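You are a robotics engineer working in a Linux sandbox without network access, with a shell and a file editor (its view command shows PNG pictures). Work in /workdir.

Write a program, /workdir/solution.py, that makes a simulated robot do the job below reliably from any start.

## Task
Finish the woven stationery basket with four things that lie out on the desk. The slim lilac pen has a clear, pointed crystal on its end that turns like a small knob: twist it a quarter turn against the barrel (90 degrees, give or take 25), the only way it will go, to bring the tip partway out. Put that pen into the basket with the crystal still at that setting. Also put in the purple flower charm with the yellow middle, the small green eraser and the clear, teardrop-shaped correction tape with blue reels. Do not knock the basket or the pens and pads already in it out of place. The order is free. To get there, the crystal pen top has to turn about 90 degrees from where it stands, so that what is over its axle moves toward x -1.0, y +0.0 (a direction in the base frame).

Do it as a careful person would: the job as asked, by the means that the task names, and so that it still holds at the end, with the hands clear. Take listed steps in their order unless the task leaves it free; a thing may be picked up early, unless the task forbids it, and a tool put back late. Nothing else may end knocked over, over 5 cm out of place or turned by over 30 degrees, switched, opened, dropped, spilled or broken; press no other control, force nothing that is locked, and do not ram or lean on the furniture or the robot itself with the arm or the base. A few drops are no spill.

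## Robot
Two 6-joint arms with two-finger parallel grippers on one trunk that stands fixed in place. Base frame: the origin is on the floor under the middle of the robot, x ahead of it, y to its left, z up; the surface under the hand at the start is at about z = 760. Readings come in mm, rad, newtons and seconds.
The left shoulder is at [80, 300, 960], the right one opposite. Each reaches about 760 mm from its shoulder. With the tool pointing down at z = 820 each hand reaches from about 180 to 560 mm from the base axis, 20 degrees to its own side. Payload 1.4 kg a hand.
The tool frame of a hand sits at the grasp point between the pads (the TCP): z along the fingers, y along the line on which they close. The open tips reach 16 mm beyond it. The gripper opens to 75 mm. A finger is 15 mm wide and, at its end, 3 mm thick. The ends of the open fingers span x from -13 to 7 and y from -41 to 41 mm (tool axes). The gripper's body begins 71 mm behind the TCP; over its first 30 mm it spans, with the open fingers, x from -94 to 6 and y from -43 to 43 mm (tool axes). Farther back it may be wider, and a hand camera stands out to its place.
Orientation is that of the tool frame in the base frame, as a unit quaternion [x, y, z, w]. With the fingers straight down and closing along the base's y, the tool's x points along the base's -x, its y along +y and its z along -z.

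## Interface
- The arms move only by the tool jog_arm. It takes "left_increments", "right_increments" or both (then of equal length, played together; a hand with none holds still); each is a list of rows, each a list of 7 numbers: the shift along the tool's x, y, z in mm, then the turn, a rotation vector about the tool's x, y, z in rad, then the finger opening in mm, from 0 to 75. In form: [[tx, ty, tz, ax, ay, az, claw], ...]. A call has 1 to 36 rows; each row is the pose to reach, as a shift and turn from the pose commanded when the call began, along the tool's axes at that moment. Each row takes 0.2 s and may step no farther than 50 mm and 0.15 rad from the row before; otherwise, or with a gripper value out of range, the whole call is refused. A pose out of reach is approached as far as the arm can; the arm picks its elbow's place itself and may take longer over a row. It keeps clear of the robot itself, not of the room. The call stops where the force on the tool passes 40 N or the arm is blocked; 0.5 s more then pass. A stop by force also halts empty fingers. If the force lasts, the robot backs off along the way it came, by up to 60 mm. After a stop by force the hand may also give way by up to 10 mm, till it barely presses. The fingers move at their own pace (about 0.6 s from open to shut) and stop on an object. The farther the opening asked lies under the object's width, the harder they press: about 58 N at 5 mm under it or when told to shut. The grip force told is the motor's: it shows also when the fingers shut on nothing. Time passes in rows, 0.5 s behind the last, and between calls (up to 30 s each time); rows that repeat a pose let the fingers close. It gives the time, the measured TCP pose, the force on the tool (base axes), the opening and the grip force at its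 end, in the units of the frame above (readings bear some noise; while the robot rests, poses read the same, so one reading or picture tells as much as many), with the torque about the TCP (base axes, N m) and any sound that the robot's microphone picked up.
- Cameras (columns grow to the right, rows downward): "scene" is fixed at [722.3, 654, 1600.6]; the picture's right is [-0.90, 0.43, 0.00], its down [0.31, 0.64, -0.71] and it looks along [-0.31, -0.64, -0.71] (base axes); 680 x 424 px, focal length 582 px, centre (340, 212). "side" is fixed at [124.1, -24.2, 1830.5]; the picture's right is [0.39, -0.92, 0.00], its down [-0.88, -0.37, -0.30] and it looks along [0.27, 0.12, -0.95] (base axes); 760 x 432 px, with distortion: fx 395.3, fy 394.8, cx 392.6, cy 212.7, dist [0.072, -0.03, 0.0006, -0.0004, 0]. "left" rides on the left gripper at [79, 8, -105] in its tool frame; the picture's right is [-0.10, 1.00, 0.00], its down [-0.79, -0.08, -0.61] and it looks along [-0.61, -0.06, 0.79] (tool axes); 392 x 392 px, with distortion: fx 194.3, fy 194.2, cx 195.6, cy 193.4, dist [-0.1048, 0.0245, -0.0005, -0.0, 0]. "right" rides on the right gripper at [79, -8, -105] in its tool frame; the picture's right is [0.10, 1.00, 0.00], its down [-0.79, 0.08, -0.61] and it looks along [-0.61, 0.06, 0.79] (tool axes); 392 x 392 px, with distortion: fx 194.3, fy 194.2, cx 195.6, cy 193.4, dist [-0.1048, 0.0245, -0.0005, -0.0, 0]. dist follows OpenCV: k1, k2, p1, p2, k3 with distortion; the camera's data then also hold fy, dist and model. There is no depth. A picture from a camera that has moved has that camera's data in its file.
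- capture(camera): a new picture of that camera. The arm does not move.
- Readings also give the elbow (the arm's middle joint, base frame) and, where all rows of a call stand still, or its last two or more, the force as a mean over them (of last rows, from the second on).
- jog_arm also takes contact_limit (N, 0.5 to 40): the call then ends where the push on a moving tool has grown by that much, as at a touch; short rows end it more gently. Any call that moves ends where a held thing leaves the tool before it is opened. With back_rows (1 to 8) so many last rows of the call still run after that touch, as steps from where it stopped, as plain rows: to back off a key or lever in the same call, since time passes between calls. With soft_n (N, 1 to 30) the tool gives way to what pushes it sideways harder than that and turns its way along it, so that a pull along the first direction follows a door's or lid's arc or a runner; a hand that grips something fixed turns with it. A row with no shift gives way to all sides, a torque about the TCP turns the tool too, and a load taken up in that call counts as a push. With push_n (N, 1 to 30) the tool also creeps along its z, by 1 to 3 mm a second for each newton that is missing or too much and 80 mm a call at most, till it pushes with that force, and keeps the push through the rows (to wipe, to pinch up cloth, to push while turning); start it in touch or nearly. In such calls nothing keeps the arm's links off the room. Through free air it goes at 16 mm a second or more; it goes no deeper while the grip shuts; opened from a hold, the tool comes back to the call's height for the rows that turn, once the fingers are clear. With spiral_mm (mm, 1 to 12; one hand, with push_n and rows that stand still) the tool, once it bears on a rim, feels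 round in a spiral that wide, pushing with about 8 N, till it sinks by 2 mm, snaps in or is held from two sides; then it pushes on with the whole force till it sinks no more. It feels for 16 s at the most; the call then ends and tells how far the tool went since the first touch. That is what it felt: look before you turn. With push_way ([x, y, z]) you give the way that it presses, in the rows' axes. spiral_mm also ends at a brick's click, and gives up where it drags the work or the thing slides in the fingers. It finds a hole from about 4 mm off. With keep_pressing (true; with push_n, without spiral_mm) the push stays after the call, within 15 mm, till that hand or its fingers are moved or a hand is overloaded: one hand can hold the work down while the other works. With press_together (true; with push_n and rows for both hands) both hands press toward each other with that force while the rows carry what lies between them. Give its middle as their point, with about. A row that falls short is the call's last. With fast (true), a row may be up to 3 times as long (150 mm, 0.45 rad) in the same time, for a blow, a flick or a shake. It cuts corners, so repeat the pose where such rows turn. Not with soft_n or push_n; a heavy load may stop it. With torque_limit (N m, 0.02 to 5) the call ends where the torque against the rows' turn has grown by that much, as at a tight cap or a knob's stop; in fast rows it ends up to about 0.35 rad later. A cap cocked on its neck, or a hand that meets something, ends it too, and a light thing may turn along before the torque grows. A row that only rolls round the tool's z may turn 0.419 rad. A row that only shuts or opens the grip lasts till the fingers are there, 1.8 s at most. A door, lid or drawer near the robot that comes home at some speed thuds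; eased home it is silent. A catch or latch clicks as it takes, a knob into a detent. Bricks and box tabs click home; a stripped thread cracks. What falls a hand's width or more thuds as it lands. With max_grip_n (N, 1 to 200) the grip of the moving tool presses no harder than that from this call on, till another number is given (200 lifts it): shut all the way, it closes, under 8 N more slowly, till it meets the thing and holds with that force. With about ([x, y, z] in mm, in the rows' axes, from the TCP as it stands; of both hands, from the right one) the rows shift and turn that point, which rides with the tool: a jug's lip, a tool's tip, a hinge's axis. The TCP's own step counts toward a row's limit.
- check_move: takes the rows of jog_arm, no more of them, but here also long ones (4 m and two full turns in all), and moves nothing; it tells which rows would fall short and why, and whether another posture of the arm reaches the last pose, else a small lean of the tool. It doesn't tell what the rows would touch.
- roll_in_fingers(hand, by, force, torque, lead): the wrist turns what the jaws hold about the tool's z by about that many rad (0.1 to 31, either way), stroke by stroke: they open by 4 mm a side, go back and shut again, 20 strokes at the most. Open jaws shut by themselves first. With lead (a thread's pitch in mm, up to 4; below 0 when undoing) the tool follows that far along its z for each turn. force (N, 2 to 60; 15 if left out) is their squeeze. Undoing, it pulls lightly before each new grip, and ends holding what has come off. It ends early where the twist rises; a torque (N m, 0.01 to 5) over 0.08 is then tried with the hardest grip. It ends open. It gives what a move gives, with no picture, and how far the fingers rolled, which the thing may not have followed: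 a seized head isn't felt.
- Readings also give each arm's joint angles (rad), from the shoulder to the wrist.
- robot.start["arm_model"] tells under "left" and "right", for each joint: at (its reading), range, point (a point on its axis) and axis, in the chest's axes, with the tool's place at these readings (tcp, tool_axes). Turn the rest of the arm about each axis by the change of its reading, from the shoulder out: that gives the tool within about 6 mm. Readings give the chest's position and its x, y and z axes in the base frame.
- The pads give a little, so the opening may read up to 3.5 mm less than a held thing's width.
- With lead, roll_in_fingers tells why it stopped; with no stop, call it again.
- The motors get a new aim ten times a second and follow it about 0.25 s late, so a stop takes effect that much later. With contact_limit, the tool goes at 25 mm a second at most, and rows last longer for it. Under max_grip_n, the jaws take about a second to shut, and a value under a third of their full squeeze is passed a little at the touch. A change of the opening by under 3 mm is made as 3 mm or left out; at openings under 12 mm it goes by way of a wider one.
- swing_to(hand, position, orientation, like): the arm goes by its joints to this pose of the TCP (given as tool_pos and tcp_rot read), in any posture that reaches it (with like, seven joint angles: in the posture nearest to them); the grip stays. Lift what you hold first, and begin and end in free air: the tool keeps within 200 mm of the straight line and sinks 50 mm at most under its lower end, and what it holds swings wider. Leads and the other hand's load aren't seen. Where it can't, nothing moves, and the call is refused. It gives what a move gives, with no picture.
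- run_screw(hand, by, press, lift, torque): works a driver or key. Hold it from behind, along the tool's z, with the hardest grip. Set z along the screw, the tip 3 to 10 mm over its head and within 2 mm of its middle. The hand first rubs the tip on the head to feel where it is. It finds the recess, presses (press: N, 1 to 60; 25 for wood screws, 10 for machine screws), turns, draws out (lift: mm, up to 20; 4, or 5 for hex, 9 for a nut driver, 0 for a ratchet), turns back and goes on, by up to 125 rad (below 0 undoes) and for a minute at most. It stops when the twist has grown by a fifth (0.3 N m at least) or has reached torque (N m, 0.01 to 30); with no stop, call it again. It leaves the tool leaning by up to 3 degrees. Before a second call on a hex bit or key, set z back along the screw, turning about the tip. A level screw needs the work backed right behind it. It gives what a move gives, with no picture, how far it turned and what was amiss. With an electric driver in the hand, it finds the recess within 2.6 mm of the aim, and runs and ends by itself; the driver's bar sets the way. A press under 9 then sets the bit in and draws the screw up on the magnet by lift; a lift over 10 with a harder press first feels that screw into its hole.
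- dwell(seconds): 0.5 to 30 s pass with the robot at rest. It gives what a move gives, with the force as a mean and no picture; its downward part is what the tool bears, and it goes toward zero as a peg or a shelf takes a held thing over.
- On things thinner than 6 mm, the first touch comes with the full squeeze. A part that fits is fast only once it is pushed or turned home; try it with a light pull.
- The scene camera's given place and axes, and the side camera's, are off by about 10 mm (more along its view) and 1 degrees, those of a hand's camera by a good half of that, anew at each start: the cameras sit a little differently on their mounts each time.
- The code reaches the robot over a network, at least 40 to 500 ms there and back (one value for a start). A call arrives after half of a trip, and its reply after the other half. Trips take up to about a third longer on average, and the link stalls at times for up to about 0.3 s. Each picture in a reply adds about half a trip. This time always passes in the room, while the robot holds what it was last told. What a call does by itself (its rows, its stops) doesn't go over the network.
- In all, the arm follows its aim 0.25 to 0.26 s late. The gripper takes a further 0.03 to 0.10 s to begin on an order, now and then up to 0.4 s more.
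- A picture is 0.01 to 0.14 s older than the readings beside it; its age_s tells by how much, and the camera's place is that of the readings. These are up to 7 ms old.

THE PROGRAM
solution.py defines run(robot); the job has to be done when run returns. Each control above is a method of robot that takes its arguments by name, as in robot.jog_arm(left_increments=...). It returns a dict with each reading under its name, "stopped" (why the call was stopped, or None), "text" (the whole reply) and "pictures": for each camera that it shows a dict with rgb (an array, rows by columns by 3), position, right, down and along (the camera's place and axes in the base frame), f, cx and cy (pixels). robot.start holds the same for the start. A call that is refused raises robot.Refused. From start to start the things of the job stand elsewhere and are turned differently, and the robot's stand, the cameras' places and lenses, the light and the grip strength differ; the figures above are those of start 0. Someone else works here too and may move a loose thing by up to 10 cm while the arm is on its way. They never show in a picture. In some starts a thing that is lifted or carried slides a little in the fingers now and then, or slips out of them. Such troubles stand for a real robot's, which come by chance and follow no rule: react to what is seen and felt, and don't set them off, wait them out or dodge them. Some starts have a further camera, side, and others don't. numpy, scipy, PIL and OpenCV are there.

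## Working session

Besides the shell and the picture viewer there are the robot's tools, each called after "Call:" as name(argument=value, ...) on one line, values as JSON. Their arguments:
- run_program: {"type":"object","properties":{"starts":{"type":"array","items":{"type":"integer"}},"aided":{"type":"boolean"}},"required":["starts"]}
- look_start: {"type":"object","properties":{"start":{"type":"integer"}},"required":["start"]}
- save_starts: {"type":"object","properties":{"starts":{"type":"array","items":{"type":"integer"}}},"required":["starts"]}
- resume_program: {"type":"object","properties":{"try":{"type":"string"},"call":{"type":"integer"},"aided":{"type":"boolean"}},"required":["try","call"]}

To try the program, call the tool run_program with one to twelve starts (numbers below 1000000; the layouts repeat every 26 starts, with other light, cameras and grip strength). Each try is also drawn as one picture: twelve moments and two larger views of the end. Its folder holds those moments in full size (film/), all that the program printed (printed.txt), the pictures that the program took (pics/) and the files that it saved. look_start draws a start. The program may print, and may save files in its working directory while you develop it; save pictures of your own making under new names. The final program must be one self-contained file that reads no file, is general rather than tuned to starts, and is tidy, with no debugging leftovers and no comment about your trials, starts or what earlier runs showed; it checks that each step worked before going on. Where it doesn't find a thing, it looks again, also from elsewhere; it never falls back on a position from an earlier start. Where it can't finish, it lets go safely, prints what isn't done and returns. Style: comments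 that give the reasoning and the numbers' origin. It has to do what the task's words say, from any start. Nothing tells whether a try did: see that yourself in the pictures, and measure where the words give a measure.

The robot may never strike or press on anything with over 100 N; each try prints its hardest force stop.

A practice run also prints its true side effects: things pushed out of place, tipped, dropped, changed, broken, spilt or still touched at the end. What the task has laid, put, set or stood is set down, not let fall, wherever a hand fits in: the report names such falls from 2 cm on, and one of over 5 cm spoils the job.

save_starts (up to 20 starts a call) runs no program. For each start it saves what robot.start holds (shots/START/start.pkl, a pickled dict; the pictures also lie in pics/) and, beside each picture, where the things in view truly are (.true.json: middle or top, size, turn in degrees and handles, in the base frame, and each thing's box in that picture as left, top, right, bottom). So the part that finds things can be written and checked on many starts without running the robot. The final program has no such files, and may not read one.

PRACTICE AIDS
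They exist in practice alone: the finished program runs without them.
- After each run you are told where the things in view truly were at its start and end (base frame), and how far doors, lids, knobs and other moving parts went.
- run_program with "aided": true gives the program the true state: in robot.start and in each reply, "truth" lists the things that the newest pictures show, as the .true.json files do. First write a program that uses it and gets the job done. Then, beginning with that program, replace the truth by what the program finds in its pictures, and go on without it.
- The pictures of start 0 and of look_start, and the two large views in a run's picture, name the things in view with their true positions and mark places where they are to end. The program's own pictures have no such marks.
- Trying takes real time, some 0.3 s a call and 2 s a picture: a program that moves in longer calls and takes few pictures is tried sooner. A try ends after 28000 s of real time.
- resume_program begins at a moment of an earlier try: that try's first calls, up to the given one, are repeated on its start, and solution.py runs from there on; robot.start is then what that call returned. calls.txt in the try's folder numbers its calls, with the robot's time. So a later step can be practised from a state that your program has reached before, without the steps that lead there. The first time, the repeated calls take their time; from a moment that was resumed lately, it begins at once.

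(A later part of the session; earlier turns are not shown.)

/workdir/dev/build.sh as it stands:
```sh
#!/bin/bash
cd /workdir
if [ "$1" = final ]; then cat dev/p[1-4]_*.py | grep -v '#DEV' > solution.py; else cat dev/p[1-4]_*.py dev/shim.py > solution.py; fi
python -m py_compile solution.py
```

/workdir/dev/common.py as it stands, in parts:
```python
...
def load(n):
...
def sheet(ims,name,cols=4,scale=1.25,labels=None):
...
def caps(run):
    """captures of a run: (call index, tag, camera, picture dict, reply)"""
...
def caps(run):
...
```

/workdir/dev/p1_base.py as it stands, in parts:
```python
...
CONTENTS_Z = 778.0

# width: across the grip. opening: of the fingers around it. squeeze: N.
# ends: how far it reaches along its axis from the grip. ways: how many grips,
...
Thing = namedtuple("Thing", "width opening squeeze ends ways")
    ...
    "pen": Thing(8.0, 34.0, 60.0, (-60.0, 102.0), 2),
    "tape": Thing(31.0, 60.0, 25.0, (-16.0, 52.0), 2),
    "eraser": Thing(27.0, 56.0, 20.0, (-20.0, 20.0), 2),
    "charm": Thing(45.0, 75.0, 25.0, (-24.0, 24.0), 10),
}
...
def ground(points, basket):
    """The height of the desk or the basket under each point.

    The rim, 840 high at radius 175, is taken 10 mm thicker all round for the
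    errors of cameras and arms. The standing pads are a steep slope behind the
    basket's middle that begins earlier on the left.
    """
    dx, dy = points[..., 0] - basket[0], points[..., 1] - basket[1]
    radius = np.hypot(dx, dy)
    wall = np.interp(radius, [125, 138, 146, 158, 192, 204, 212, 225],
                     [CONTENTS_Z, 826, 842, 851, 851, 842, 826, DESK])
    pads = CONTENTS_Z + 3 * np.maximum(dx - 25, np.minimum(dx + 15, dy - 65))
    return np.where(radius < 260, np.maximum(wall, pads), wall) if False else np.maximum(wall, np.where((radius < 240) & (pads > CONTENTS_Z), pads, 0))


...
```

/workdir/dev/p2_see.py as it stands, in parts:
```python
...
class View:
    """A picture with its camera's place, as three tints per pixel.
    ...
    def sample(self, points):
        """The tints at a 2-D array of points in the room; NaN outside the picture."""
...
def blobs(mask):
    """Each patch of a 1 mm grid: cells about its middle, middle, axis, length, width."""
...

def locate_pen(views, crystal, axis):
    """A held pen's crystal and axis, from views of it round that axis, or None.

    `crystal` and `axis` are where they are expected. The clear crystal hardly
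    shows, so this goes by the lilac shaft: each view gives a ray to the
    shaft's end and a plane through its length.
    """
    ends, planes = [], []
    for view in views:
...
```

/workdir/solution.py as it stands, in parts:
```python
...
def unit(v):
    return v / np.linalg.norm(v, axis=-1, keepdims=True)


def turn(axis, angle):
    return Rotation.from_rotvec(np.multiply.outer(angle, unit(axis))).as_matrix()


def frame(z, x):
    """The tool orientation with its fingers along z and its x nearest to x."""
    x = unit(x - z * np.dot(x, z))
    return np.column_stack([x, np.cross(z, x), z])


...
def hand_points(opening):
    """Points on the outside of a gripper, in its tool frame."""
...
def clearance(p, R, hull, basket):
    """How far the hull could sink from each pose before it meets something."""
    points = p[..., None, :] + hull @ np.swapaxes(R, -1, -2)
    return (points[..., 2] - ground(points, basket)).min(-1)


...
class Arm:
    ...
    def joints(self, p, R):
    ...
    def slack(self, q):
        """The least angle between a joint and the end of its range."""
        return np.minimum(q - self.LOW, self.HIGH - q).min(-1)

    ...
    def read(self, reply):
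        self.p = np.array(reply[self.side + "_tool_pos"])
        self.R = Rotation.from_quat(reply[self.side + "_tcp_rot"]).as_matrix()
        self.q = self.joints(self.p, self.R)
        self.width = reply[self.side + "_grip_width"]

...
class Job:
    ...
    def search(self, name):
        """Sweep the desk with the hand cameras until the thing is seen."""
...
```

Call:
run_program(starts=[2,3,4], aided=true)

```text
start 2: the program ran to its end; ended at 179 s after 94 calls; force stops 0; side effects: none; picture: runs/012_start2/film.png
truly, at the start (base frame, mm): lilac crystal pen middle [330.0, -73.0, 764.0], turned 0.0 degrees; crystal pen top middle [331.0, -161.0, 766.0], turned to 0.0 degrees (shut 0.0, open 180.0); woven basket middle [683.0, -5.0, 809.0], turned -90.0 degrees; flower charm middle [413.0, 100.0, 766.0], turned -6.0 degrees; marbled eraser middle [363.0, 289.0, 765.0], turned 91.0 degrees; correction tape middle [298.0, -381.0, 766.0], turned 145.0 degrees; correction tape supply reel middle [307.0, -367.0, 765.0], turned to -0.0 degrees (shut 0.0, open 360.0); correction tape takeup reel middle [297.0, -382.0, 765.0], turned to -0.0 degrees (shut 0.0, open 360.0); order pad middle [585.0, 340.0, 764.0], turned -86.0 degrees; floral pocket mirror middle [541.0, 155.0, 765.0], turned -130.0 degrees; cream note card middle [540.0, 490.0, 761.0], turned -90.0 degrees; grey floral bag clip lever middle [570.0, 68.0, 781.0], turned to -0.0 degrees (shut 0.0, open 20.0); long marker cap middle [571.0, -68.0, 775.0], turned 83.0 degrees; grey floral bag clip middle [572.0, 70.0, 775.0], turned -55.0 degrees; empty tape core middle [700.0, -300.0, 767.0], turned -90.0 degrees; pink flower magnet middle [638.0, 98.0, 783.0],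 turned -90.0 degrees
truly, at the end (base frame, mm): lilac crystal pen middle [680.0, -8.0, 786.0], turned -174.0 degrees; crystal pen top middle [671.0, 79.0, 785.0], turned to 83.3 degrees (shut 0.0, open 180.0); woven basket middle [683.0, -5.0, 809.0], turned -90.0 degrees; flower charm middle [413.0, 100.0, 766.0], turned -6.0 degrees; marbled eraser middle [363.0, 289.0, 765.0], turned 91.0 degrees; correction tape middle [298.0, -381.0, 766.0], turned 145.0 degrees; correction tape supply reel middle [307.0, -367.0, 765.0], turned to -0.0 degrees (shut 0.0, open 360.0); correction tape takeup reel middle [297.0, -382.0, 765.0], turned to -0.0 degrees (shut 0.0, open 360.0); cream note card middle [540.0, 490.0, 761.0], turned -90.0 degrees; order pad middle [585.0, 340.0, 764.0], turned -86.0 degrees; paper flower middle [590.0, 585.0, 760.0], turned -80.0 degrees; floral pocket mirror middle [541.0, 155.0, 765.0], turned -130.0 degrees; green note card middle [640.0, 490.0, 761.0], turned -90.0 degrees; ink pad lid middle [534.0, 680.0, 775.0], turned to -0.0 degrees (shut 0.0, open 178.0); ink pad middle [534.0, 680.0, 767.0], turned -90.0 degrees; blue card offcut middle [610.0, -620.0, 760.0], turned -28.0 degrees
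truly, parts that move: crystal pen top turns from 0 (shut) to 180 (open) degrees: 0 at the start, 0 to 83.3 on the way, 83.3 at the end; correction tape supply reel turns from 0 (shut) to 360 (open) degrees: -0 at the start, -0 to -0 on the way, -0 at the end; correction tape takeup reel turns from 0 (shut) to 360 (open) degrees: -0 at the start, -0 to -0 on the way, -0 at the end; grey floral bag clip lever turns from 0 (shut) to 20 (open) degrees: -0 at the start, -0 to -0 on the way, -0 at the end; ink pad lid turns from 0 (shut) to 178 (open) degrees: -0 at the start, -0 to -0 on the way, -0 at the end; lemon print bag clip lever turns from 0 (shut) to 20 (open) degrees: -0 at the start, -0 to -0 on the way, -0 at the end; biscuit clip lever turns from 0 (shut) to 16 (open) degrees: -0 at the start, -0 to -0 on the way, -0 at the end; tie-dye memo pad cover turns from 0 (shut) to 190 (open) degrees: -0 at the start, -0 to -0 on the way, -0 at the end
look pen 22 0.0 off [ 1.3  4.6 38.5]
look pen 22 0.01 off [-0.2 -2.2 36.9]
touched [330.  -79.6 777.3] [ 4.8  3.2 17.2]
gripped 6.2 [332.9 -78.1 777.4]
lifted 6.2 [326.9 -84.4 810. ] #39 true [331. -79. 796.] in tool [-5.7 -4.  13.9] 
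presented #43 true [318. -77. 850.] in tool [-15.4   4.2   8.3]  [  6.  -8. -13.]
   shaft 847 [-7.   2.6] [ 1. -0.]
   shaft 912 [-8.  -9.8] [1.  0.1]
   residuals [2.5944473979794136, 2.5944473979794775]
pen at [-1.7 -4.8  7.2] [ 2.   2.9 -1.3] vs true [-3.8 -6.1 -1.7] [2.5 3.3 0.1]
   shaft 829 [-13.   -1.3] [ 1. -0.]
   shaft 901 [-22.   -1.2] [1. 0.]
   shaft 843 [-26.    0.5] [1. 0.]
   residuals [3.254117003510541, 1.163345007404565, 2.3485429691327564]
pen at [2.  2.6 2.5] [0.9 0.  0.1] vs true [-4.  -3.9 -5.3] [ 2.   3.8 -0.1]
before (array([303.7, -30.6, 942.9]), array([-0.1,  0.4,  0.9]), -0.0) [313.8 -78.3 867.4]
closed 11.1 (array([304.9, -30.6, 942.9]), array([-0.1,  0.4,  0.9]), -0.0) [312.9, -78.9, 866.6]
15 10.8 (array([303.7, -31.7, 943.9]), array([-0.1,  0.4,  0.9]), 9.7) [ 0.9 -1.2  1.1] [-0.1  0.2 -0.   0.3 -0.2  0.8] 6.2
0 10.4 (array([304.8, -31.7, 944. ]), array([-0.1,  0.4,  0.9]), 23.7) [ 0.1 -0.2  0.9] [-0.1  0.4 -0.5  0.5 -0.1  1. ] 6.2
-15 10.6 (array([304.8, -31.7, 943.9]), array([-0.1,  0.4,  0.9]), 38.6) [-0.8 -0.4  0.4] [-0.1  0.2 -0.3  0.2 -0.1  0.7] 6.2
-30 10.6 (array([304.8, -31.8, 944. ]), array([-0.1,  0.4,  0.9]), 53.4) [-1.8 -1.1 -0.5] [-0.1  0.2 -0.5  0.2 -0.2  0.7] 6.2
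-45 10.4 (array([304.8, -32.9, 945.1]), array([-0.1,  0.4,  0.9]), 68.2) [-2.8 -2.1 -1.2] [-0.2  0.3 -1.   0.5  0.1  0.7] 6.2
-60 10.4 (array([305.8, -32.8, 943. ]), array([-0.1,  0.4,  0.9]), 83.2) [-3.4 -2.6 -0.4] [-0.1  0.6 -1.4  0.6 -0.1  0.7] 6.2
open (array([305.9, -32.8, 943. ]), array([-0.1,  0.4,  0.9]), 83.3)
drop pen right 12.098456643900406 [-30.  15.   0.] 11.815613931425787 [-12. 147. 100.] [ 0.4  1.3  0.3  0.9 -0.1  1.9]
gate [674.   13.7 896.5] #85 true [681.  -7. 870.] in tool [-24.9 -11.1  20.9] 
low [663.9   9.9 812.5] [1.9 2.3 1.2] #86 true [668. -13. 788.] in tool [-25.6 -10.4  19.4] 
touched [673.1  13.6 809.9] [13.9  7.3 11.7] #87 true [679.  -8. 787.] in tool [-24.7  -8.8  18.5] 
eased [674.2  13.5 817.9] #89 true [679.  -8. 793.] in tool [-24.7 -10.9  19.4] 
open [674.6  13.3 818.2] #90 true [680.  -8. 786.] in tool [-25.5 -14.7  25.5] 
back [653.    5.9 843.7] [680.  -8. 786.] rel [ -3.  -3. -23.]
MOVED [('floral click pen', 3, 1), ('teal highlighter', 10, 2), ('teal highlighter cap', 11, 2)]

start 3: the program ran to its end; ended at 171 s after 96 calls; force stops 0; side effects: none; picture: runs/012_start3/film.png
truly, at the start (base frame, mm): lilac crystal pen middle [380.0, -123.0, 764.0], turned 0.0 degrees; crystal pen top middle [381.0, -211.0, 766.0], turned to 0.0 degrees (shut 0.0, open 180.0); woven basket middle [733.0, -55.0, 809.0], turned -90.0 degrees; flower charm middle [315.0, 45.0, 766.0], turned 166.0 degrees; marbled eraser middle [519.0, 318.0, 765.0], turned -25.0 degrees; correction tape middle [458.0, -453.0, 766.0], turned -155.0 degrees; correction tape supply reel middle [450.0, -438.0, 765.0], turned to -0.0 degrees (shut 0.0, open 360.0); correction tape takeup reel middle [458.0, -455.0, 765.0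], turned to -0.0 degrees (shut 0.0, open 360.0); order pad middle [635.0, 290.0, 764.0], turned -86.0 degrees; cream note card middle [590.0, 440.0, 761.0], turned -90.0 degrees; floral pocket mirror middle [591.0, 105.0, 765.0], turned -130.0 degrees; long marker cap middle [621.0, -118.0, 775.0], turned 83.0 degrees; white pencil middle [675.0, -113.0, 774.0], turned 83.0 degrees; green note card middle [690.0, 440.0, 761.0], turned -90.0 degrees; black twin marker middle [686.0, -126.0, 775.0], turned 83.0 degrees; paper flower middle [640.0, 535.0, 760.0], turned -80.0 degrees
truly, at the end (base frame, mm): lilac crystal pen middle [721.0, -51.0, 787.0], turned -160.0 degrees; crystal pen top middle [684.0, 28.0, 793.0], turned to 84.8 degrees (shut 0.0, open 180.0); woven basket middle [733.0, -55.0, 809.0], turned -90.0 degrees; flower charm middle [315.0, 45.0, 766.0], turned 166.0 degrees; marbled eraser middle [519.0, 318.0, 765.0], turned -25.0 degrees; correction tape middle [458.0, -453.0, 766.0], turned -155.0 degrees; correction tape supply reel middle [450.0, -438.0, 765.0], turned to -0.0 degrees (shut 0.0, open 360.0); correction tape takeup reel middle [458.0, -455.0, 765.0], turned to -0.0 degrees (shut 0.0, open 360.0); cream note card middle [590.0, 440.0, 761.0], turned -90.0 degrees; order pad middle [635.0, 290.0, 764.0], turned -86.0 degrees; ink pad lid middle [584.0, 630.0, 775.0], turned to -0.0 degrees (shut 0.0, open 178.0); paper flower middle [640.0, 535.0, 760.0], turned -80.0 degrees; ink pad middle [584.0, 630.0, 767.0], turned -90.0 degrees; green note card middle [690.0, 440.0, 761.0], turned -90.0 degrees; floral pocket mirror middle [591.0, 105.0, 765.0], turned -130.0 degrees; long marker cap middle [621.0, -118.0, 775.0], turned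 83.0 degrees
truly, parts that move: crystal pen top turns from 0 (shut) to 180 (open) degrees: 0 at the start, 0 to 84.8 on the way, 84.8 at the end; correction tape supply reel turns from 0 (shut) to 360 (open) degrees: -0 at the start, -0 to -0 on the way, -0 at the end; correction tape takeup reel turns from 0 (shut) to 360 (open) degrees: -0 at the start, -0 to -0 on the way, -0 at the end; ink pad lid turns from 0 (shut) to 178 (open) degrees: -0 at the start, -0 to -0 on the way, -0 at the end; grey floral bag clip lever turns from 0 (shut) to 20 (open) degrees: -0 at the start, -0 to -0 on the way, -0 at the end; lemon print bag clip lever turns from 0 (shut) to 20 (open) degrees: -0 at the start, -0 to -0 on the way, -0 at the end; rainbow pocket notebook cover turns from 0 (shut) to 175 (open) degrees: -0 at the start, -0 to -0 on the way, -0 at the end
, -142. ,  760. ]))
look pen 85 0.03 off [  9.5   8.3 101.1]
look pen 22 0.04 off [ 2.1 -2.6 37. ]
look pen 22 0.04 off [-1.3  0.6 37.9]
touched [ 381.2 -151.9  775.6] [ 1.   3.6 15.6]
gripped 6.2 [ 374.9 -152.7  775.3]
lifted 6.2 [ 372.7 -153.1  804.5] #39 true [ 375. -124.  793.] in tool [-29.3  -0.4  11.3] 
presented #44 true [308. -76. 840.] in tool [-22.3  -3.8  15.3]  [-11. -11. -22.]
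   shaft 755 [-36.  -16.9] [1. 0.]
   shaft 497 [-65.    3.3] [ 1. -0.]
   residuals [1.7576053733524726, 1.7576053733524641]
pen at [ -9.8   4.8 -12.2] [ 1.6 -0.6  0.5] vs true [9.3 6.1 3.3] [-0.4  7.  -0.2]
   shaft 766 [-13.9  -2.8] [ 1.  -0.1]
   shaft 814 [-26.   -0.6] [ 1. -0.]
   shaft 824 [-21.    2.9] [ 1. -0.]
   residuals [2.911217522971757, 2.79099802112337, 0.15343301890607047]
pen at [ 1.5 -0.4  2.2] [-3.  -2.   0.5] vs true [8.6 7.7 1.2] [-1.2  3.4 -0.3]
before (array([286.1, -34.5, 935. ]), array([-0.2,  0.4,  0.9]), -0.0) [312.5 -78.3 866.8]
closed 10.6 (array([287.3, -34.4, 935. ]), array([-0.2,  0.4,  0.9]), -0.0) [312.4, -79.0, 866.3]
15 10.3 (array([286.1, -34.4, 935. ]), array([-0.2,  0.4,  0.9]), 11.8) [ 0.7 -0.5  0.3] [-0.4 -0.   0.2 -0.   0.8  0.5] 6.2
0 10.3 (array([286. , -35.6, 935. ]), array([-0.2,  0.4,  0.9]), 26.2) [-0.1 -0.8 -0.1] [-0.5 -0.   0.   0.1  1.   0.2] 6.2
-15 10.3 (array([286.1, -35.6, 935. ]), array([-0.2,  0.4,  0.9]), 40.6) [-0.8 -1.1 -0.3] [-0.5  0.  -0.3  0.2  0.8  0.4] 6.2
-30 10.3 (array([286.1, -35.6, 935.1]), array([-0.2,  0.4,  0.9]), 55.4) [-1.5 -1.6 -0.8] [-0.6  0.1 -0.5  0.3  0.8  0.4] 6.2
-45 10.3 (array([287.2, -35.6, 935.1]), array([-0.2,  0.4,  0.9]), 70.1) [-2.  -2.3 -0.7] [-0.6  0.4 -1.1  0.7  0.9  0.4] 6.2
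-60 10.3 (array([287.1, -35.4, 933. ]), array([-0.2,  0.4,  0.9]), 84.8) [-1.5 -2.3  1. ] [-0.4  0.5 -0.9  0.3  0.5  0.4] 6.2
open (array([287. , -35.4, 933. ]), array([-0.2,  0.4,  0.9]), 84.8)
drop pen right 13.339867570687758 [-30.  15.   0.] 13.05702485821314 [  0. 139.  90.] [0.3 1.4 0.2 0.8 0.  1.5]
gate [715.8 -31.8 901.1] #87 true [729. -49. 894.] in tool [-20.6  -1.4   9.6] 
low [705.6 -35.2 828.5] [ 3.6  1.4 16.5] #88 true [718. -53. 822.] in tool [-21.   -0.6   8.6] 
touched [709.5 -33.5 800.8] [10.4  4.   2.2] #89 true [722. -51. 795.] in tool [-20.7  -0.1   8.1] 
eased [709.8 -33.8 801.7] #91 true [722. -51. 794.] in tool [-20.4  -1.5   9.3] 
open [709.1 -34.2 801.4] #92 true [721. -51. 787.] in tool [-19.9  -6.3  13.9] 
back [689.  -41.1 832.6] [721. -51. 787.] rel [-12.   4. -22.]
MOVED []

start 4: the program ran to its end; ended at 187 s after 85 calls; force stops 0; side effects: none; picture: runs/012_start4/film.png
truly, at the start (base frame, mm): lilac crystal pen middle [380.0, -73.0, 764.0], turned 0.0 degrees; crystal pen top middle [381.0, -161.0, 766.0], turned to 0.0 degrees (shut 0.0, open 180.0); woven basket middle [733.0, -5.0, 809.0], turned -90.0 degrees; flower charm middle [393.0, 236.0, 766.0], turned -97.0 degrees; marbled eraser middle [359.0, 310.0, 765.0], turned 172.0 degrees; correction tape middle [317.0, -379.0, 766.0], turned 12.0 degrees; correction tape takeup reel middle [317.0, -377.0, 765.0], turned to -0.0 degrees (shut 0.0, open 360.0); correction tape supply reel middle [321.0, -396.0, 765.0], turned to -0.0 degrees (shut 0.0, open 360.0); order pad middle [635.0, 340.0, 764.0], turned -86.0 degrees; floral pocket mirror middle [591.0, 155.0, 765.0], turned -130.0 degrees; cream note card middle [590.0, 490.0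, 761.0], turned -90.0 degrees; grey floral bag clip lever middle [620.0, 68.0, 781.0], turned to -0.0 degrees (shut 0.0, open 20.0); long marker cap middle [621.0, -68.0, 775.0], turned 83.0 degrees; grey floral bag clip middle [622.0, 70.0, 775.0], turned -55.0 degrees; lemon print bag clip lever middle [627.0, 32.0, 781.0], turned to -0.0 degrees (shut 0.0, open 20.0); pink flower magnet middle [688.0, 98.0, 783.0], turned -90.0 degrees
truly, at the end (base frame, mm): lilac crystal pen middle [763.0, -6.0, 781.0], turned -32.0 degrees; crystal pen top middle [742.0, 79.0, 784.0], turned to 88.1 degrees (shut 0.0, open 180.0); woven basket middle [733.0, -5.0, 809.0], turned -90.0 degrees; flower charm middle [393.0, 236.0, 766.0], turned -97.0 degrees; marbled eraser middle [359.0, 310.0, 765.0], turned 172.0 degrees; correction tape middle [317.0, -379.0, 766.0], turned 12.0 degrees; correction tape supply reel middle [321.0, -396.0, 765.0], turned to -0.0 degrees (shut 0.0, open 360.0); correction tape takeup reel middle [317.0, -377.0, 765.0], turned to -0.0 degrees (shut 0.0, open 360.0); cream note card middle [590.0, 490.0, 761.0], turned -90.0 degrees; order pad middle [635.0, 340.0, 764.0], turned -86.0 degrees; floral pocket mirror middle [591.0, 155.0, 765.0], turned -130.0 degrees; paper flower middle [640.0, 585.0, 760.0], turned -80.0 degrees; green note card middle [690.0, 490.0, 761.0], turned -90.0 degrees; ink pad lid middle [584.0, 680.0, 775.0], turned to -0.0 degrees (shut 0.0, open 178.0); ink pad middle [584.0, 680.0, 767.0], turned -90.0 degrees; blue card offcut middle [660.0, -620.0, 760.0], turned -28.0 degrees
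truly, parts that move: crystal pen top turns from 0 (shut) to 180 (open) degrees: 0 at the start, 0 to 88.1 on the way, 88.1 at the end; correction tape takeup reel turns from 0 (shut) to 360 (open) degrees: -0 at the start, -0 to -0 on the way, -0 at the end; correction tape supply reel turns from 0 (shut) to 360 (open) degrees: -0 at the start, -0 to -0 on the way, -0 at the end; grey floral bag clip lever turns from 0 (shut) to 20 (open) degrees: -0 at the start, -0 to -0 on the way, -0 at the end; lemon print bag clip lever turns from 0 (shut) to 20 (open) degrees: -0 at the start, -0 to -0 on the way, -0 at the end; ink pad lid turns from 0 (shut) to 178 (open) degrees: -0 at the start, -0 to -0 on the way, -0 at the end; rainbow pocket notebook cover turns from 0 (shut) to 175 (open) degrees: -0 at the start, -0 to -0 on the way, -0 at the end; floral notebook cover turns from 0 (shut) to 185 (open) degrees: -0 at the start, -0 to -0 on the way, -0 at the end
4 -0.5 39.2]
touched [ 379.7 -100.6  777.1] [ 2.4 -0.5 17.1]
gripped 6.3 [ 376.4 -101.4  777.2]
lifted 6.3 [ 374.8 -103.4  805. ] #34 true [374. -75. 791.] in tool [-28.5   1.3  13.7] 
presented #38 true [311. -80. 846.] in tool [-19.4  -3.1  10.3]  [ -7. -19. -14.]
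   shaft 936 [26.   5.4] [ 1. -0.]
   shaft 840 [ -7.1 -24.6] [ 1.  -0.1]
   residuals [0.025351971161016573, 0.02535197116093715]
pen at [-13.6 -18.6  17.3] [-5.5 -2.3  0.1] vs true [-11.2  -4.3 -10. ] [ 2.6  0.  -0.1]
   shaft 620 [-29.   -4.6] [1. 0.]
   shaft 580 [-20.   -0.9] [ 1. -0.]
   shaft 825 [-25.   -2.1] [1. 0.]
   residuals [2.376247147014679, 1.2468351488821618, 1.6338379599192718]
pen at [-1.5 -3.9 -4. ] [ 0.5  0.3 -0. ] vs true [-12.8  -6.2  -6.7] [ 2.4  0.3 -0. ]
before (array([289.2, -42.1, 942.3]), array([-0.2,  0.4,  0.9]), -0.0) [313.6 -79.3 868. ]
closed 10.6 (array([290.4, -42.1, 942.3]), array([-0.2,  0.4,  0.9]), -0.0) [313.3, -79.9, 867.4]
15 10.4 (array([290.4, -42.1, 942.3]), array([-0.2,  0.4,  0.9]), 13.9) [ 1.  -0.5  1.6] [ 0.1 -0.4  1.  -1.1 -0.3  0.4] 6.3
0 10.4 (array([290.4, -42.1, 942.3]), array([-0.2,  0.4,  0.9]), 28.7) [0.9 0.1 1.9] [ 0.2 -0.2  0.9 -1.  -0.5  0.4] 6.3
-15 10.4 (array([290.4, -42.1, 942.3]), array([-0.2,  0.4,  0.9]), 43.3) [0.6 0.2 1.9] [-0.  -0.   0.6 -0.7  0.   0.5] 6.3
-30 10.4 (array([290.4, -42.1, 942.3]), array([-0.2,  0.4,  0.9]), 58.4) [-0.6  0.4  2.1] [ 0.1  0.1  0.3 -0.7 -0.2  0.3] 6.3
-45 10.4 (array([290.4, -42.1, 942.3]), array([-0.2,  0.4,  0.9]), 73.4) [-1.7  0.3  1.9] [ 0.1  0.6 -0.5  0.  -0.   0.3] 6.3
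-60 10.4 (array([290.3, -43.1, 940.3]), array([-0.2,  0.4,  0.9]), 88.1) [-0.9  0.6  3.9] [ 0.1  0.5  0.2 -0.8 -0.1  0.4] 6.3
open (array([290.3, -43.1, 940.3]), array([-0.2,  0.4,  0.9]), 88.1)
drop pen right 28.01882565767621 [ 0. 30.  0.] 26.94179269624931 [-12. 119. 100.] [ 0.4  1.5  0.3  0.3 -0.2  1.9]
gate [752.8  20.3 919.4] #76 true [762.  -4. 913.] in tool [-26.    1.    6.2] 
low [740.6  16.  820.9] [-1.9 -0.6 -3.5] #77 true [749.  -9. 814.] in tool [-26.5   0.4   6.4] 
touched [744.5  17.7 791.6] [  4.6   2.3 -18.2] #78 true [752.  -8. 785.] in tool [-27.1   0.3   5.3] 
eased [743.7  16.9 791.2] #80 true [751.  -9. 784.] in tool [-27.3  -0.4   5.4] 
open [745.7  16.7 800.3] #81 true [763.  -6. 781.] in tool [-27.1  -6.8  20.1] 
back [712.    7.1 805.3] [763.  -6. 781.] rel [ 30.  -1. -28.]
MOVED [('floral click pen', 6, 0), ('teal highlighter', 5, 0), ('floral washi tape', 11, 2), ('teal highlighter cap', 6, 0)]
```

```bash
cd /workdir; cat > dev/t12.py <<'E'
import sys; sys.path.insert(0,'dev')
from common import *
ims=[];lab=[]
for d in ('012_start2','012_start3','012_start4'):
    C=[c for c in caps(d) if 'twist' in c[1]]
    for k in (0,1,6,7,8,10):
        c=C[k]; ims.append(c[3]['rgb']); lab.append(f'{d[-1]} {c[0]} {c[2]}')
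sheet(ims,'tw.png',6,0.85,lab)
E
python dev/t12.py
```

```text
(no output)
```

View /workdir/view/tw.png

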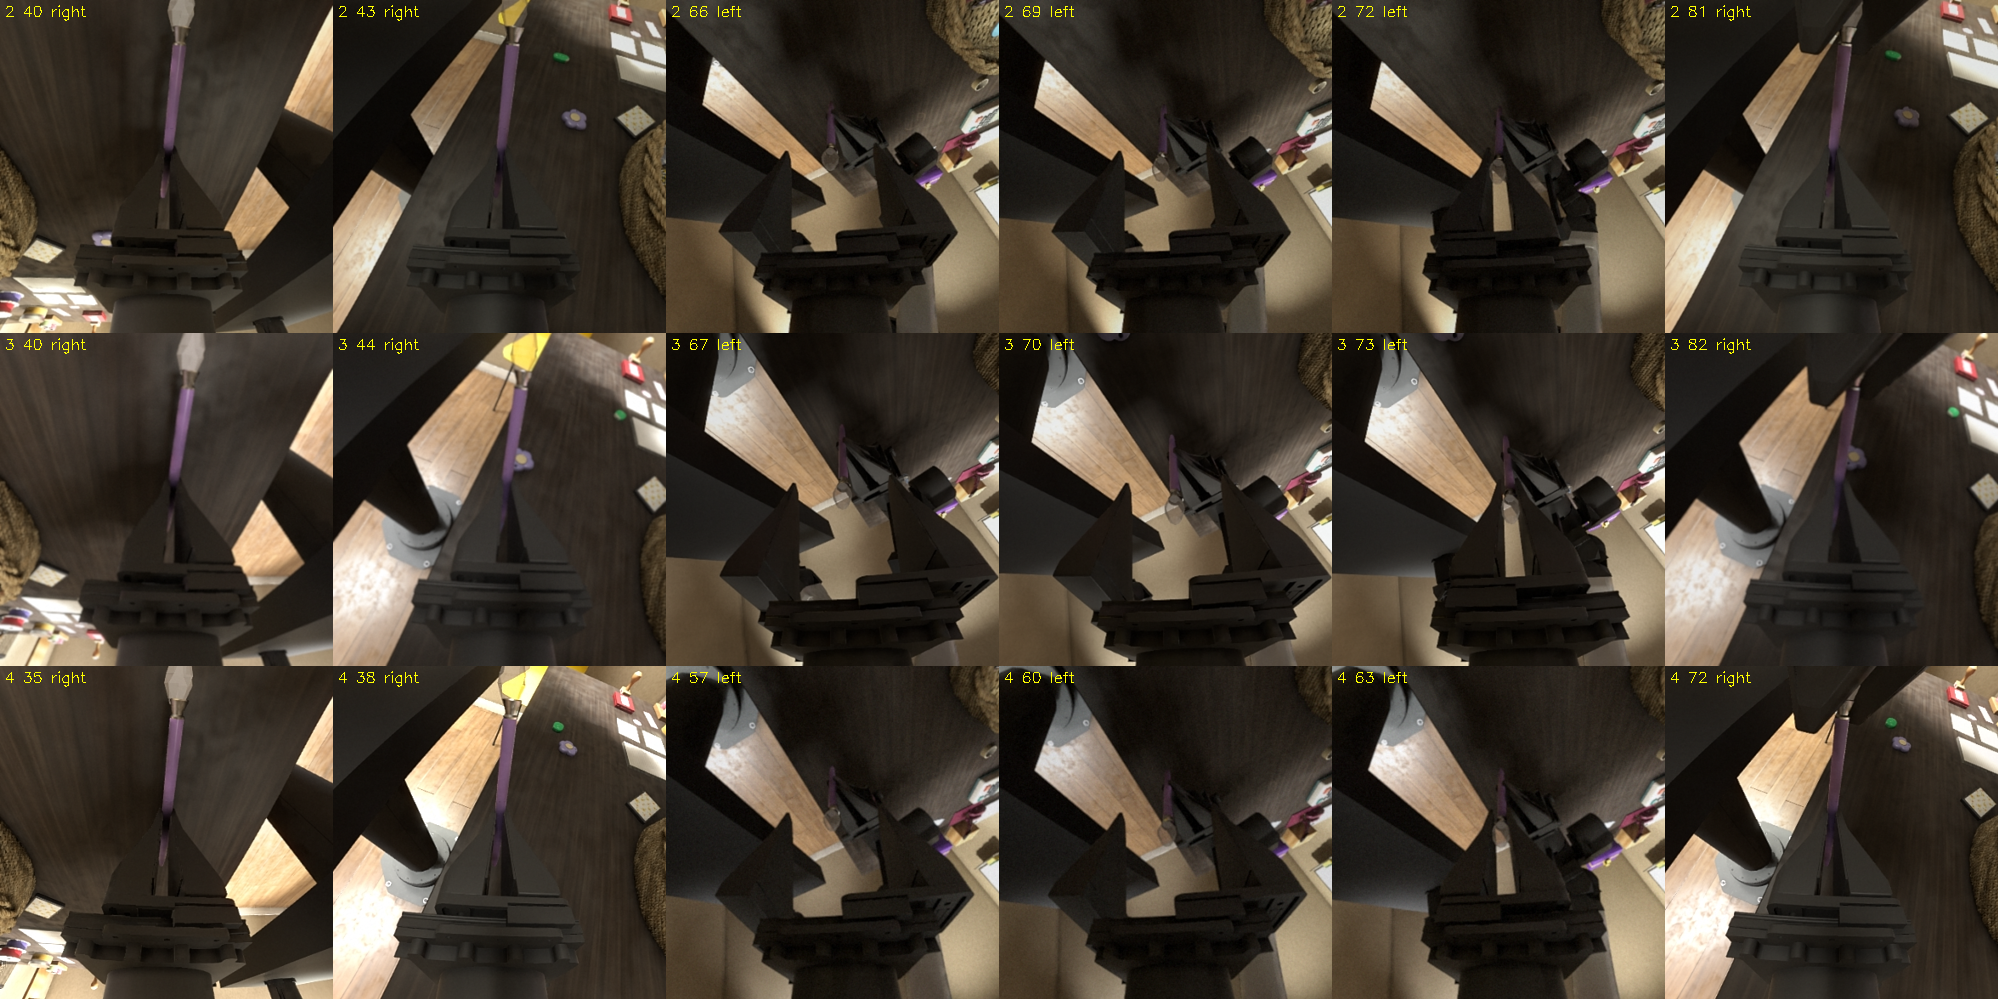

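```bash
cd /workdir; cat > dev/t13.py <<'E'
import sys; sys.path.insert(0,'dev'); sys.path.insert(0,'.')
from common import *
np.set_printoptions(precision=2,suppress=True,linewidth=200)
def rect(t):
    a=np.radians(t.get('yaw',0));s=t['size'];u=np.array([np.cos(a),np.sin(a)]);v=np.array([-u[1],u[0]])
    g=np.array([(i,j) for i in np.linspace(-.5,.5,15) for j in np.linspace(-.5,.5,15)])
    return np.array(t['centre'][:2])+g[:,:1]*s[0]*u+g[:,1:]*s[1]*v
for n in range(26):
    s,T=load(n); b=np.array(T['woven basket']['centre'])
    line=f'{n} basket {b[:2]} '
    for k in ('flower charm','marbled eraser','correction tape'):
        if k not in T: line+=k+' missing ';continue
        c=np.array(T[k]['centre'][:2])
        d=sorted((np.linalg.norm(rect(t)-c,axis=1).min(),m) for m,t in T.items() if m!=k and 'size' in t and 'basket' not in m and 'reel' not in m and 'crystal' not in m and t['centre'][2]<775)
        line+=f'| {k.split()[1]} {c} {d[0][1][:12]} {d[0][0]:.0f} rim {np.linalg.norm(c-b[:2])-196:.0f}'
    print(line)
import solution as S
class Fake:
    def __init__(s,st): s.start=st
    def swing_to(s,**k): return s.start
s,T=load(0)
job=S.Job(Fake(s))
for bx in (633,683,733):
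  for hx in (bx-383,bx-353,bx-330):
    out=[]
    for h in (0,1):
      holder=job.arms[h];tw=job.arms[1-h]
      az,rise=np.radians(105)*-holder.sign,np.radians(63)
      axis=np.array([np.cos(az)*np.cos(rise),np.sin(az)*np.cos(rise),np.sin(rise)])
      cr=np.array([hx,30.*holder.sign,940]);down=S.unit(axis*axis[2]-S.UP)
      for sg in (1,-1):
        R=S.frame(down,axis*sg);p=cr-87*axis-12*down
        out.append((holder.slack(holder.joints(p,R)),min(S.clearance(p,R,S.hand_points(7),np.array([bx,by,828.])) for by in (-55,-5,45))))
      out.append((min(tw.slack(tw.joints(cr+d*axis,S.frame(-axis,S.turn(-axis,np.radians(r))@down))) for d,r in ((90,0),(45,50),(45,-50),(10,70),(10,-70),(0,30),(0,-65),(70,-65))),0))
    print(bx,hx,np.array(out).T)
E
python dev/t13.py
```

```text
0 basket [683.  45.] | charm [303. 321.] marbled eras 59 rim 274| eraser [233. 302.] flower charm 49 rim 322| tape [ 397. -177.] floral pocke 359 rim 166
1 basket [733. -55.] | charm [346. 139.] marbled eras 63 rim 237| eraser [368. 222.] flower charm 54 rim 262| tape [ 378. -339.] white pencil 367 rim 259
2 basket [683.  -5.] | charm [413. 100.] floral pocke 89 rim 94| eraser [363. 289.] order pad 151 rim 239| tape [ 298. -381.] empty tape c 390 rim 342
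3 basket [733. -55.] | charm [315.  45.] floral pocke 232 rim 234| eraser [519. 318.] order pad 40 rim 234| tape [ 458. -453.] white pencil 397 rim 288
4 basket [733.  -5.] | charm [393. 236.] marbled eras 58 rim 221| eraser [359. 310.] flower charm 50 rim 293| tape [ 317. -379.] floral pocke 553 rim 363
5 basket [683.  -5.] | charm [307. 184.] marbled eras 172 rim 225| eraser [375. 364.] order pad 134 rim 285| tape [ 433. -319.] empty tape c 250 rim 205
6 basket [683.  -5.] | charm [286.  86.] marbled eras 196 rim 211| eraser [397. 274.] order pad 118 rim 204| tape [ 426. -418.] empty tape c 276 rim 290
7 basket [683.  -5.] | charm [417.  62.] marbled eras 90 rim 78| eraser [437. 173.] floral pocke 64 rim 108| tape [ 366. -421.] empty tape c 334 rim 327
8 basket [683.  -5.] | charm [387.  87.] floral pocke 118 rim 114| eraser [308. 364.] order pad 201 rim 330| tape [ 275. -277.] flower charm 355 rim 294
9 basket [683.  45.] | charm [382. 132.] floral pocke 125 rim 117| eraser [411. 350.] order pad 102 rim 213| tape [ 258. -240.] flower charm 368 rim 316
10 basket [733.  45.] | charm [364. 198.] marbled eras 108 rim 203| eraser [297. 307.] flower charm 104 rim 313| tape [ 501. -280.] floral pocke 443 rim 203
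11 basket [733.  45.] | charm [409. 186.] floral pocke 133 rim 157| eraser [492. 443.] order pad 66 rim 269| tape [ 435. -384.] flower charm 546 rim 326
12 basket [733.  -5.] | charm [309. 228.] marbled eras 163 rim 288| eraser [484. 208.] floral pocke 88 rim 132| tape [ 468. -169.] floral pocke 297 rim 116
13 basket [633. -55.] | charm [395.  95.] floral pocke 47 rim 85| eraser [386. 221.] order pad 80 rim 174| tape [ 247. -274.] white pencil 359 rim 248
14 basket [683.  -5.] | charm [431. 167.] floral pocke 67 rim 109| eraser [389. 295.] flower charm 104 rim 224| tape [ 406. -169.] empty tape c 300 rim 126
15 basket [683.  -5.] | charm [413. 207.] floral pocke 103 rim 147| eraser [272. 175.] flower charm 114 rim 253| tape [ 307. -290.] empty tape c 376 rim 276
16 basket [733.  -5.] | charm [426.  71.] floral pocke 135 rim 120| eraser [329. 275.] flower charm 201 rim 296| tape [ 431. -158.] flower charm 200 rim 143
17 basket [733. -55.] | charm [355. 181.] marbled eras 159 rim 250| eraser [502. 289.] order pad 59 rim 218| tape [ 531. -329.] white pencil 254 rim 144
18 basket [683.  45.] | charm [321. 352.] marbled eras 117 rim 279| eraser [263. 235.] flower charm 101 rim 265| tape [ 265. -267.] marbled eras 481 rim 326
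19 basket [683.  -5.] | charm [271. 204.] marbled eras 54 rim 266| eraser [314. 143.] flower charm 42 rim 202| tape [ 477. -384.] empty tape c 217 rim 235
20 basket [683. -55.] | charm [338. 153.] marbled eras 93 rim 207| eraser [439. 116.] floral pocke 59 rim 102| tape [ 382. -496.] flower stick 380 rim 338
21 basket [633. -55.] | charm [250. 112.] marbled eras 113 rim 222| eraser [378. 151.] floral pocke 88 rim 132| tape [ 387. -287.] white pencil 250 rim 142
22 basket [733.  -5.] | charm [372.  41.] marbled eras 165 rim 168| eraser [371. 227.] flower charm 158 rim 234| tape [ 452. -236.] flower charm 266 rim 168
23 basket [683. -55.] | charm [240.  87.] marbled eras 125 rim 269| eraser [264. 225.] flower charm 115 rim 308| tape [ 518. -344.] flower stick 176 rim 137
24 basket [683.  -5.] | charm [481. 253.] order pad 45 rim 132| eraser [324. 393.] flower charm 178 rim 340| tape [ 285. -328.] empty tape c 398 rim 317
25 basket [683.  -5.] | charm [382.  51.] floral pocke 142 rim 110| eraser [527. 236.] floral pocke 36 rim 91| tape [ 278. -331.] flower charm 373 rim 324
633 250 [[ 0.4  0.5  0.5  0.4  0.5  0.5]
 [53.7 65.1  0.  53.7 65.1  0. ]]
633 280 [[ 0.4  0.4  0.5  0.4  0.4  0.5]
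 [53.7 65.1  0.  53.7 65.1  0. ]]
633 303 [[ 0.4  0.4  0.5  0.4  0.4  0.5]
 [53.7 65.1  0.  53.7 65.1  0. ]]
683 300 [[ 0.4  0.4  0.5  0.4  0.4  0.5]
 [53.7 65.1  0.  53.7 65.1  0. ]]
683 330 [[ 0.4  0.4  0.5  0.4  0.4  0.5]
 [53.7 65.1  0.  53.7 65.1  0. ]]
683 353 [[ 0.4  0.4  0.4  0.4  0.4  0.4]
 [53.7 65.1  0.  53.7 65.1  0. ]]
733 350 [[ 0.4  0.4  0.4  0.4  0.4  0.4]
 [53.7 65.1  0.  53.7 65.1  0. ]]
733 380 [[ 0.4  0.4  0.4  0.4  0.4  0.4]
 [53.7 65.1  0.  53.7 65.1  0. ]]
733 403 [[ 0.4  0.4  0.3  0.4  0.4  0.3]
 [53.7 65.1  0.  53.7 65.1  0. ]]
```

```bash
cd /workdir; cp -r dev dev_bak1; python - <<'E'
s=open('dev/p1_base.py').read()
s=s.replace('''    return np.where(radius < 260, np.maximum(wall, pads), wall) if False else np.maximum(wall, np.where((radius < 240) & (pads > CONTENTS_Z), pads, 0))
''','''    return np.where((radius < 240) & (pads > CONTENTS_Z), np.maximum(wall, pads), wall)
''')
s=s.replace('"eraser": Thing(27.0, 56.0,','"eraser": Thing(27.0, 50.0,').replace('"charm": Thing(45.0, 75.0,','"charm": Thing(45.0, 69.0,').replace('"tape": Thing(31.0, 60.0,','"tape": Thing(31.0, 56.0,')
open('dev/p1_base.py','w').write(s)

s=open('dev/p2_see.py').read()
i=s.index('def locate_pen')
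s=s[:i]+'''def find_shaft(view, near, axis):
    """The end of a held pen's lilac shaft and its direction, or None.

    The end is expected at `near`, the shaft running up to it along `axis`.
    Both are found on the sheet through that line that faces the camera.
    """
    sheet = np.array([axis, unit(np.cross(axis, near - view.position))])
    corner = near + (-90, -50) @ sheet
    purple = view.sample(corner + np.indices((160, 101)).transpose(1, 2, 0) @ sheet)[..., 0]
    shafts = [(cells, middle, along * np.sign(along[0]))
              for cells, middle, along, length, width in blobs(purple - np.nanmedian(purple) > 0.13)
              if length > 25 and width < 18 and abs(along[0]) > 0.8]
    if not shafts:
        return None
    cells, middle, along = max(shafts, key=lambda shaft: shaft[1][0])
    return corner + (middle + along * np.percentile(cells @ along, 99)) @ sheet, along @ sheet


def locate_crystal(views, crystal, axis):
    """A held pen's crystal and axis, from views round that axis, or None.

    `crystal` and `axis` are where they are expected. The clear crystal hardly
    shows, so this goes by the lilac shaft: each view gives a ray to the
    shaft's end and a plane through its length.
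    """
    rays, planes = [], []
    for view in views:
        shaft = find_shaft(view, crystal - (CRYSTAL_AT - LILAC_END) * axis, axis)
        if shaft:
            ray = unit(shaft[0] - view.position)
            rays.append((np.eye(3) - np.outer(ray, ray), view.position))
            planes.append(unit(np.cross(ray, shaft[1])))
    if len(rays) < 2:
        return None
    end = np.linalg.solve(sum(off for off, _ in rays), sum(off @ camera for off, camera in rays))
    print('   residuals', [np.linalg.norm(off @ (end - camera)) for off, camera in rays])  #DEV
    found = np.linalg.svd(planes)[2][2]
    found *= np.sign(found @ axis)
    if max(np.linalg.norm(off @ (end - camera)) for off, camera in rays) > 8 or found @ axis < 0.9:
        return None
    return end + (CRYSTAL_AT - LILAC_END) * found, found
'''
open('dev/p2_see.py','w').write(s)

s=open('dev/p1_base.py').read()
s=s.replace('''# width: across''','''# The pen, in mm from its tip. Only the barrel stays still when the crystal turns.
PEN_GRIP, BARREL_END, LILAC_END, CRYSTAL_AT = 60.0, 81.0, 128.0, 150.0

# width: across''')
open('dev/p1_base.py','w').write(s)
E
cat > dev/t14.py <<'E'
import sys; sys.path.insert(0,'dev'); sys.path.insert(0,'.')
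from common import *
import solution as S
from scipy.spatial.transform import Rotation as Ro
import re
for d in ('012_start2','012_start3','012_start4'):
    txt=open(f'runs/{d}/printed.txt').read()
    sh=np.array(re.search(r'right shift \[(.*?)\]',txt).group(1).split(),float)
    for c in caps(d):
        if 'twist' in c[1] and c[2]=='right':
            p=np.array(c[4]['right_tool_pos']);R=Ro.from_quat(c[4]['right_tcp_rot']).as_matrix()
            f=S.find_shaft(S.View(c[3],sh),p+R@(65,0,12),R[:,0])
            print(d,c[0],f and ((f[0]-p)@R,f[1]@R))
L=pickle.load(open('runs/012_start2/log.pkl','rb'))
print([ (n,r['text'][:300]) for n,k,r,t in L if n=='capture'][0])
E
dev/build.sh; python dev/t14.py
```

```text
012_start2 40 (array([78.9, -1.4, 12.1]), array([ 1., -0.,  0.]))
012_start2 43 (array([78.1, -2.3, 12.2]), array([ 1., -0.,  0.]))
012_start2 81 (array([78. , -1.6, 12.1]), array([ 1., -0.,  0.]))
012_start3 40 (array([72. ,  0.2, 12. ]), array([ 1.,  0., -0.]))
012_start3 44 (array([71. ,  1. , 11.9]), array([ 1., -0.,  0.]))
012_start3 82 (array([71. ,  1.6, 11.8]), array([ 1., -0.,  0.]))
012_start4 35 (array([69. , -1.2, 12.1]), array([ 1., -0.,  0.]))
012_start4 38 (array([70. , -1.4, 12.1]), array([ 1., -0.,  0.]))
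012_start4 72 (array([69.9, -1.2, 12.1]), array([ 1., -0.,  0.]))
('capture', 'taken')
```

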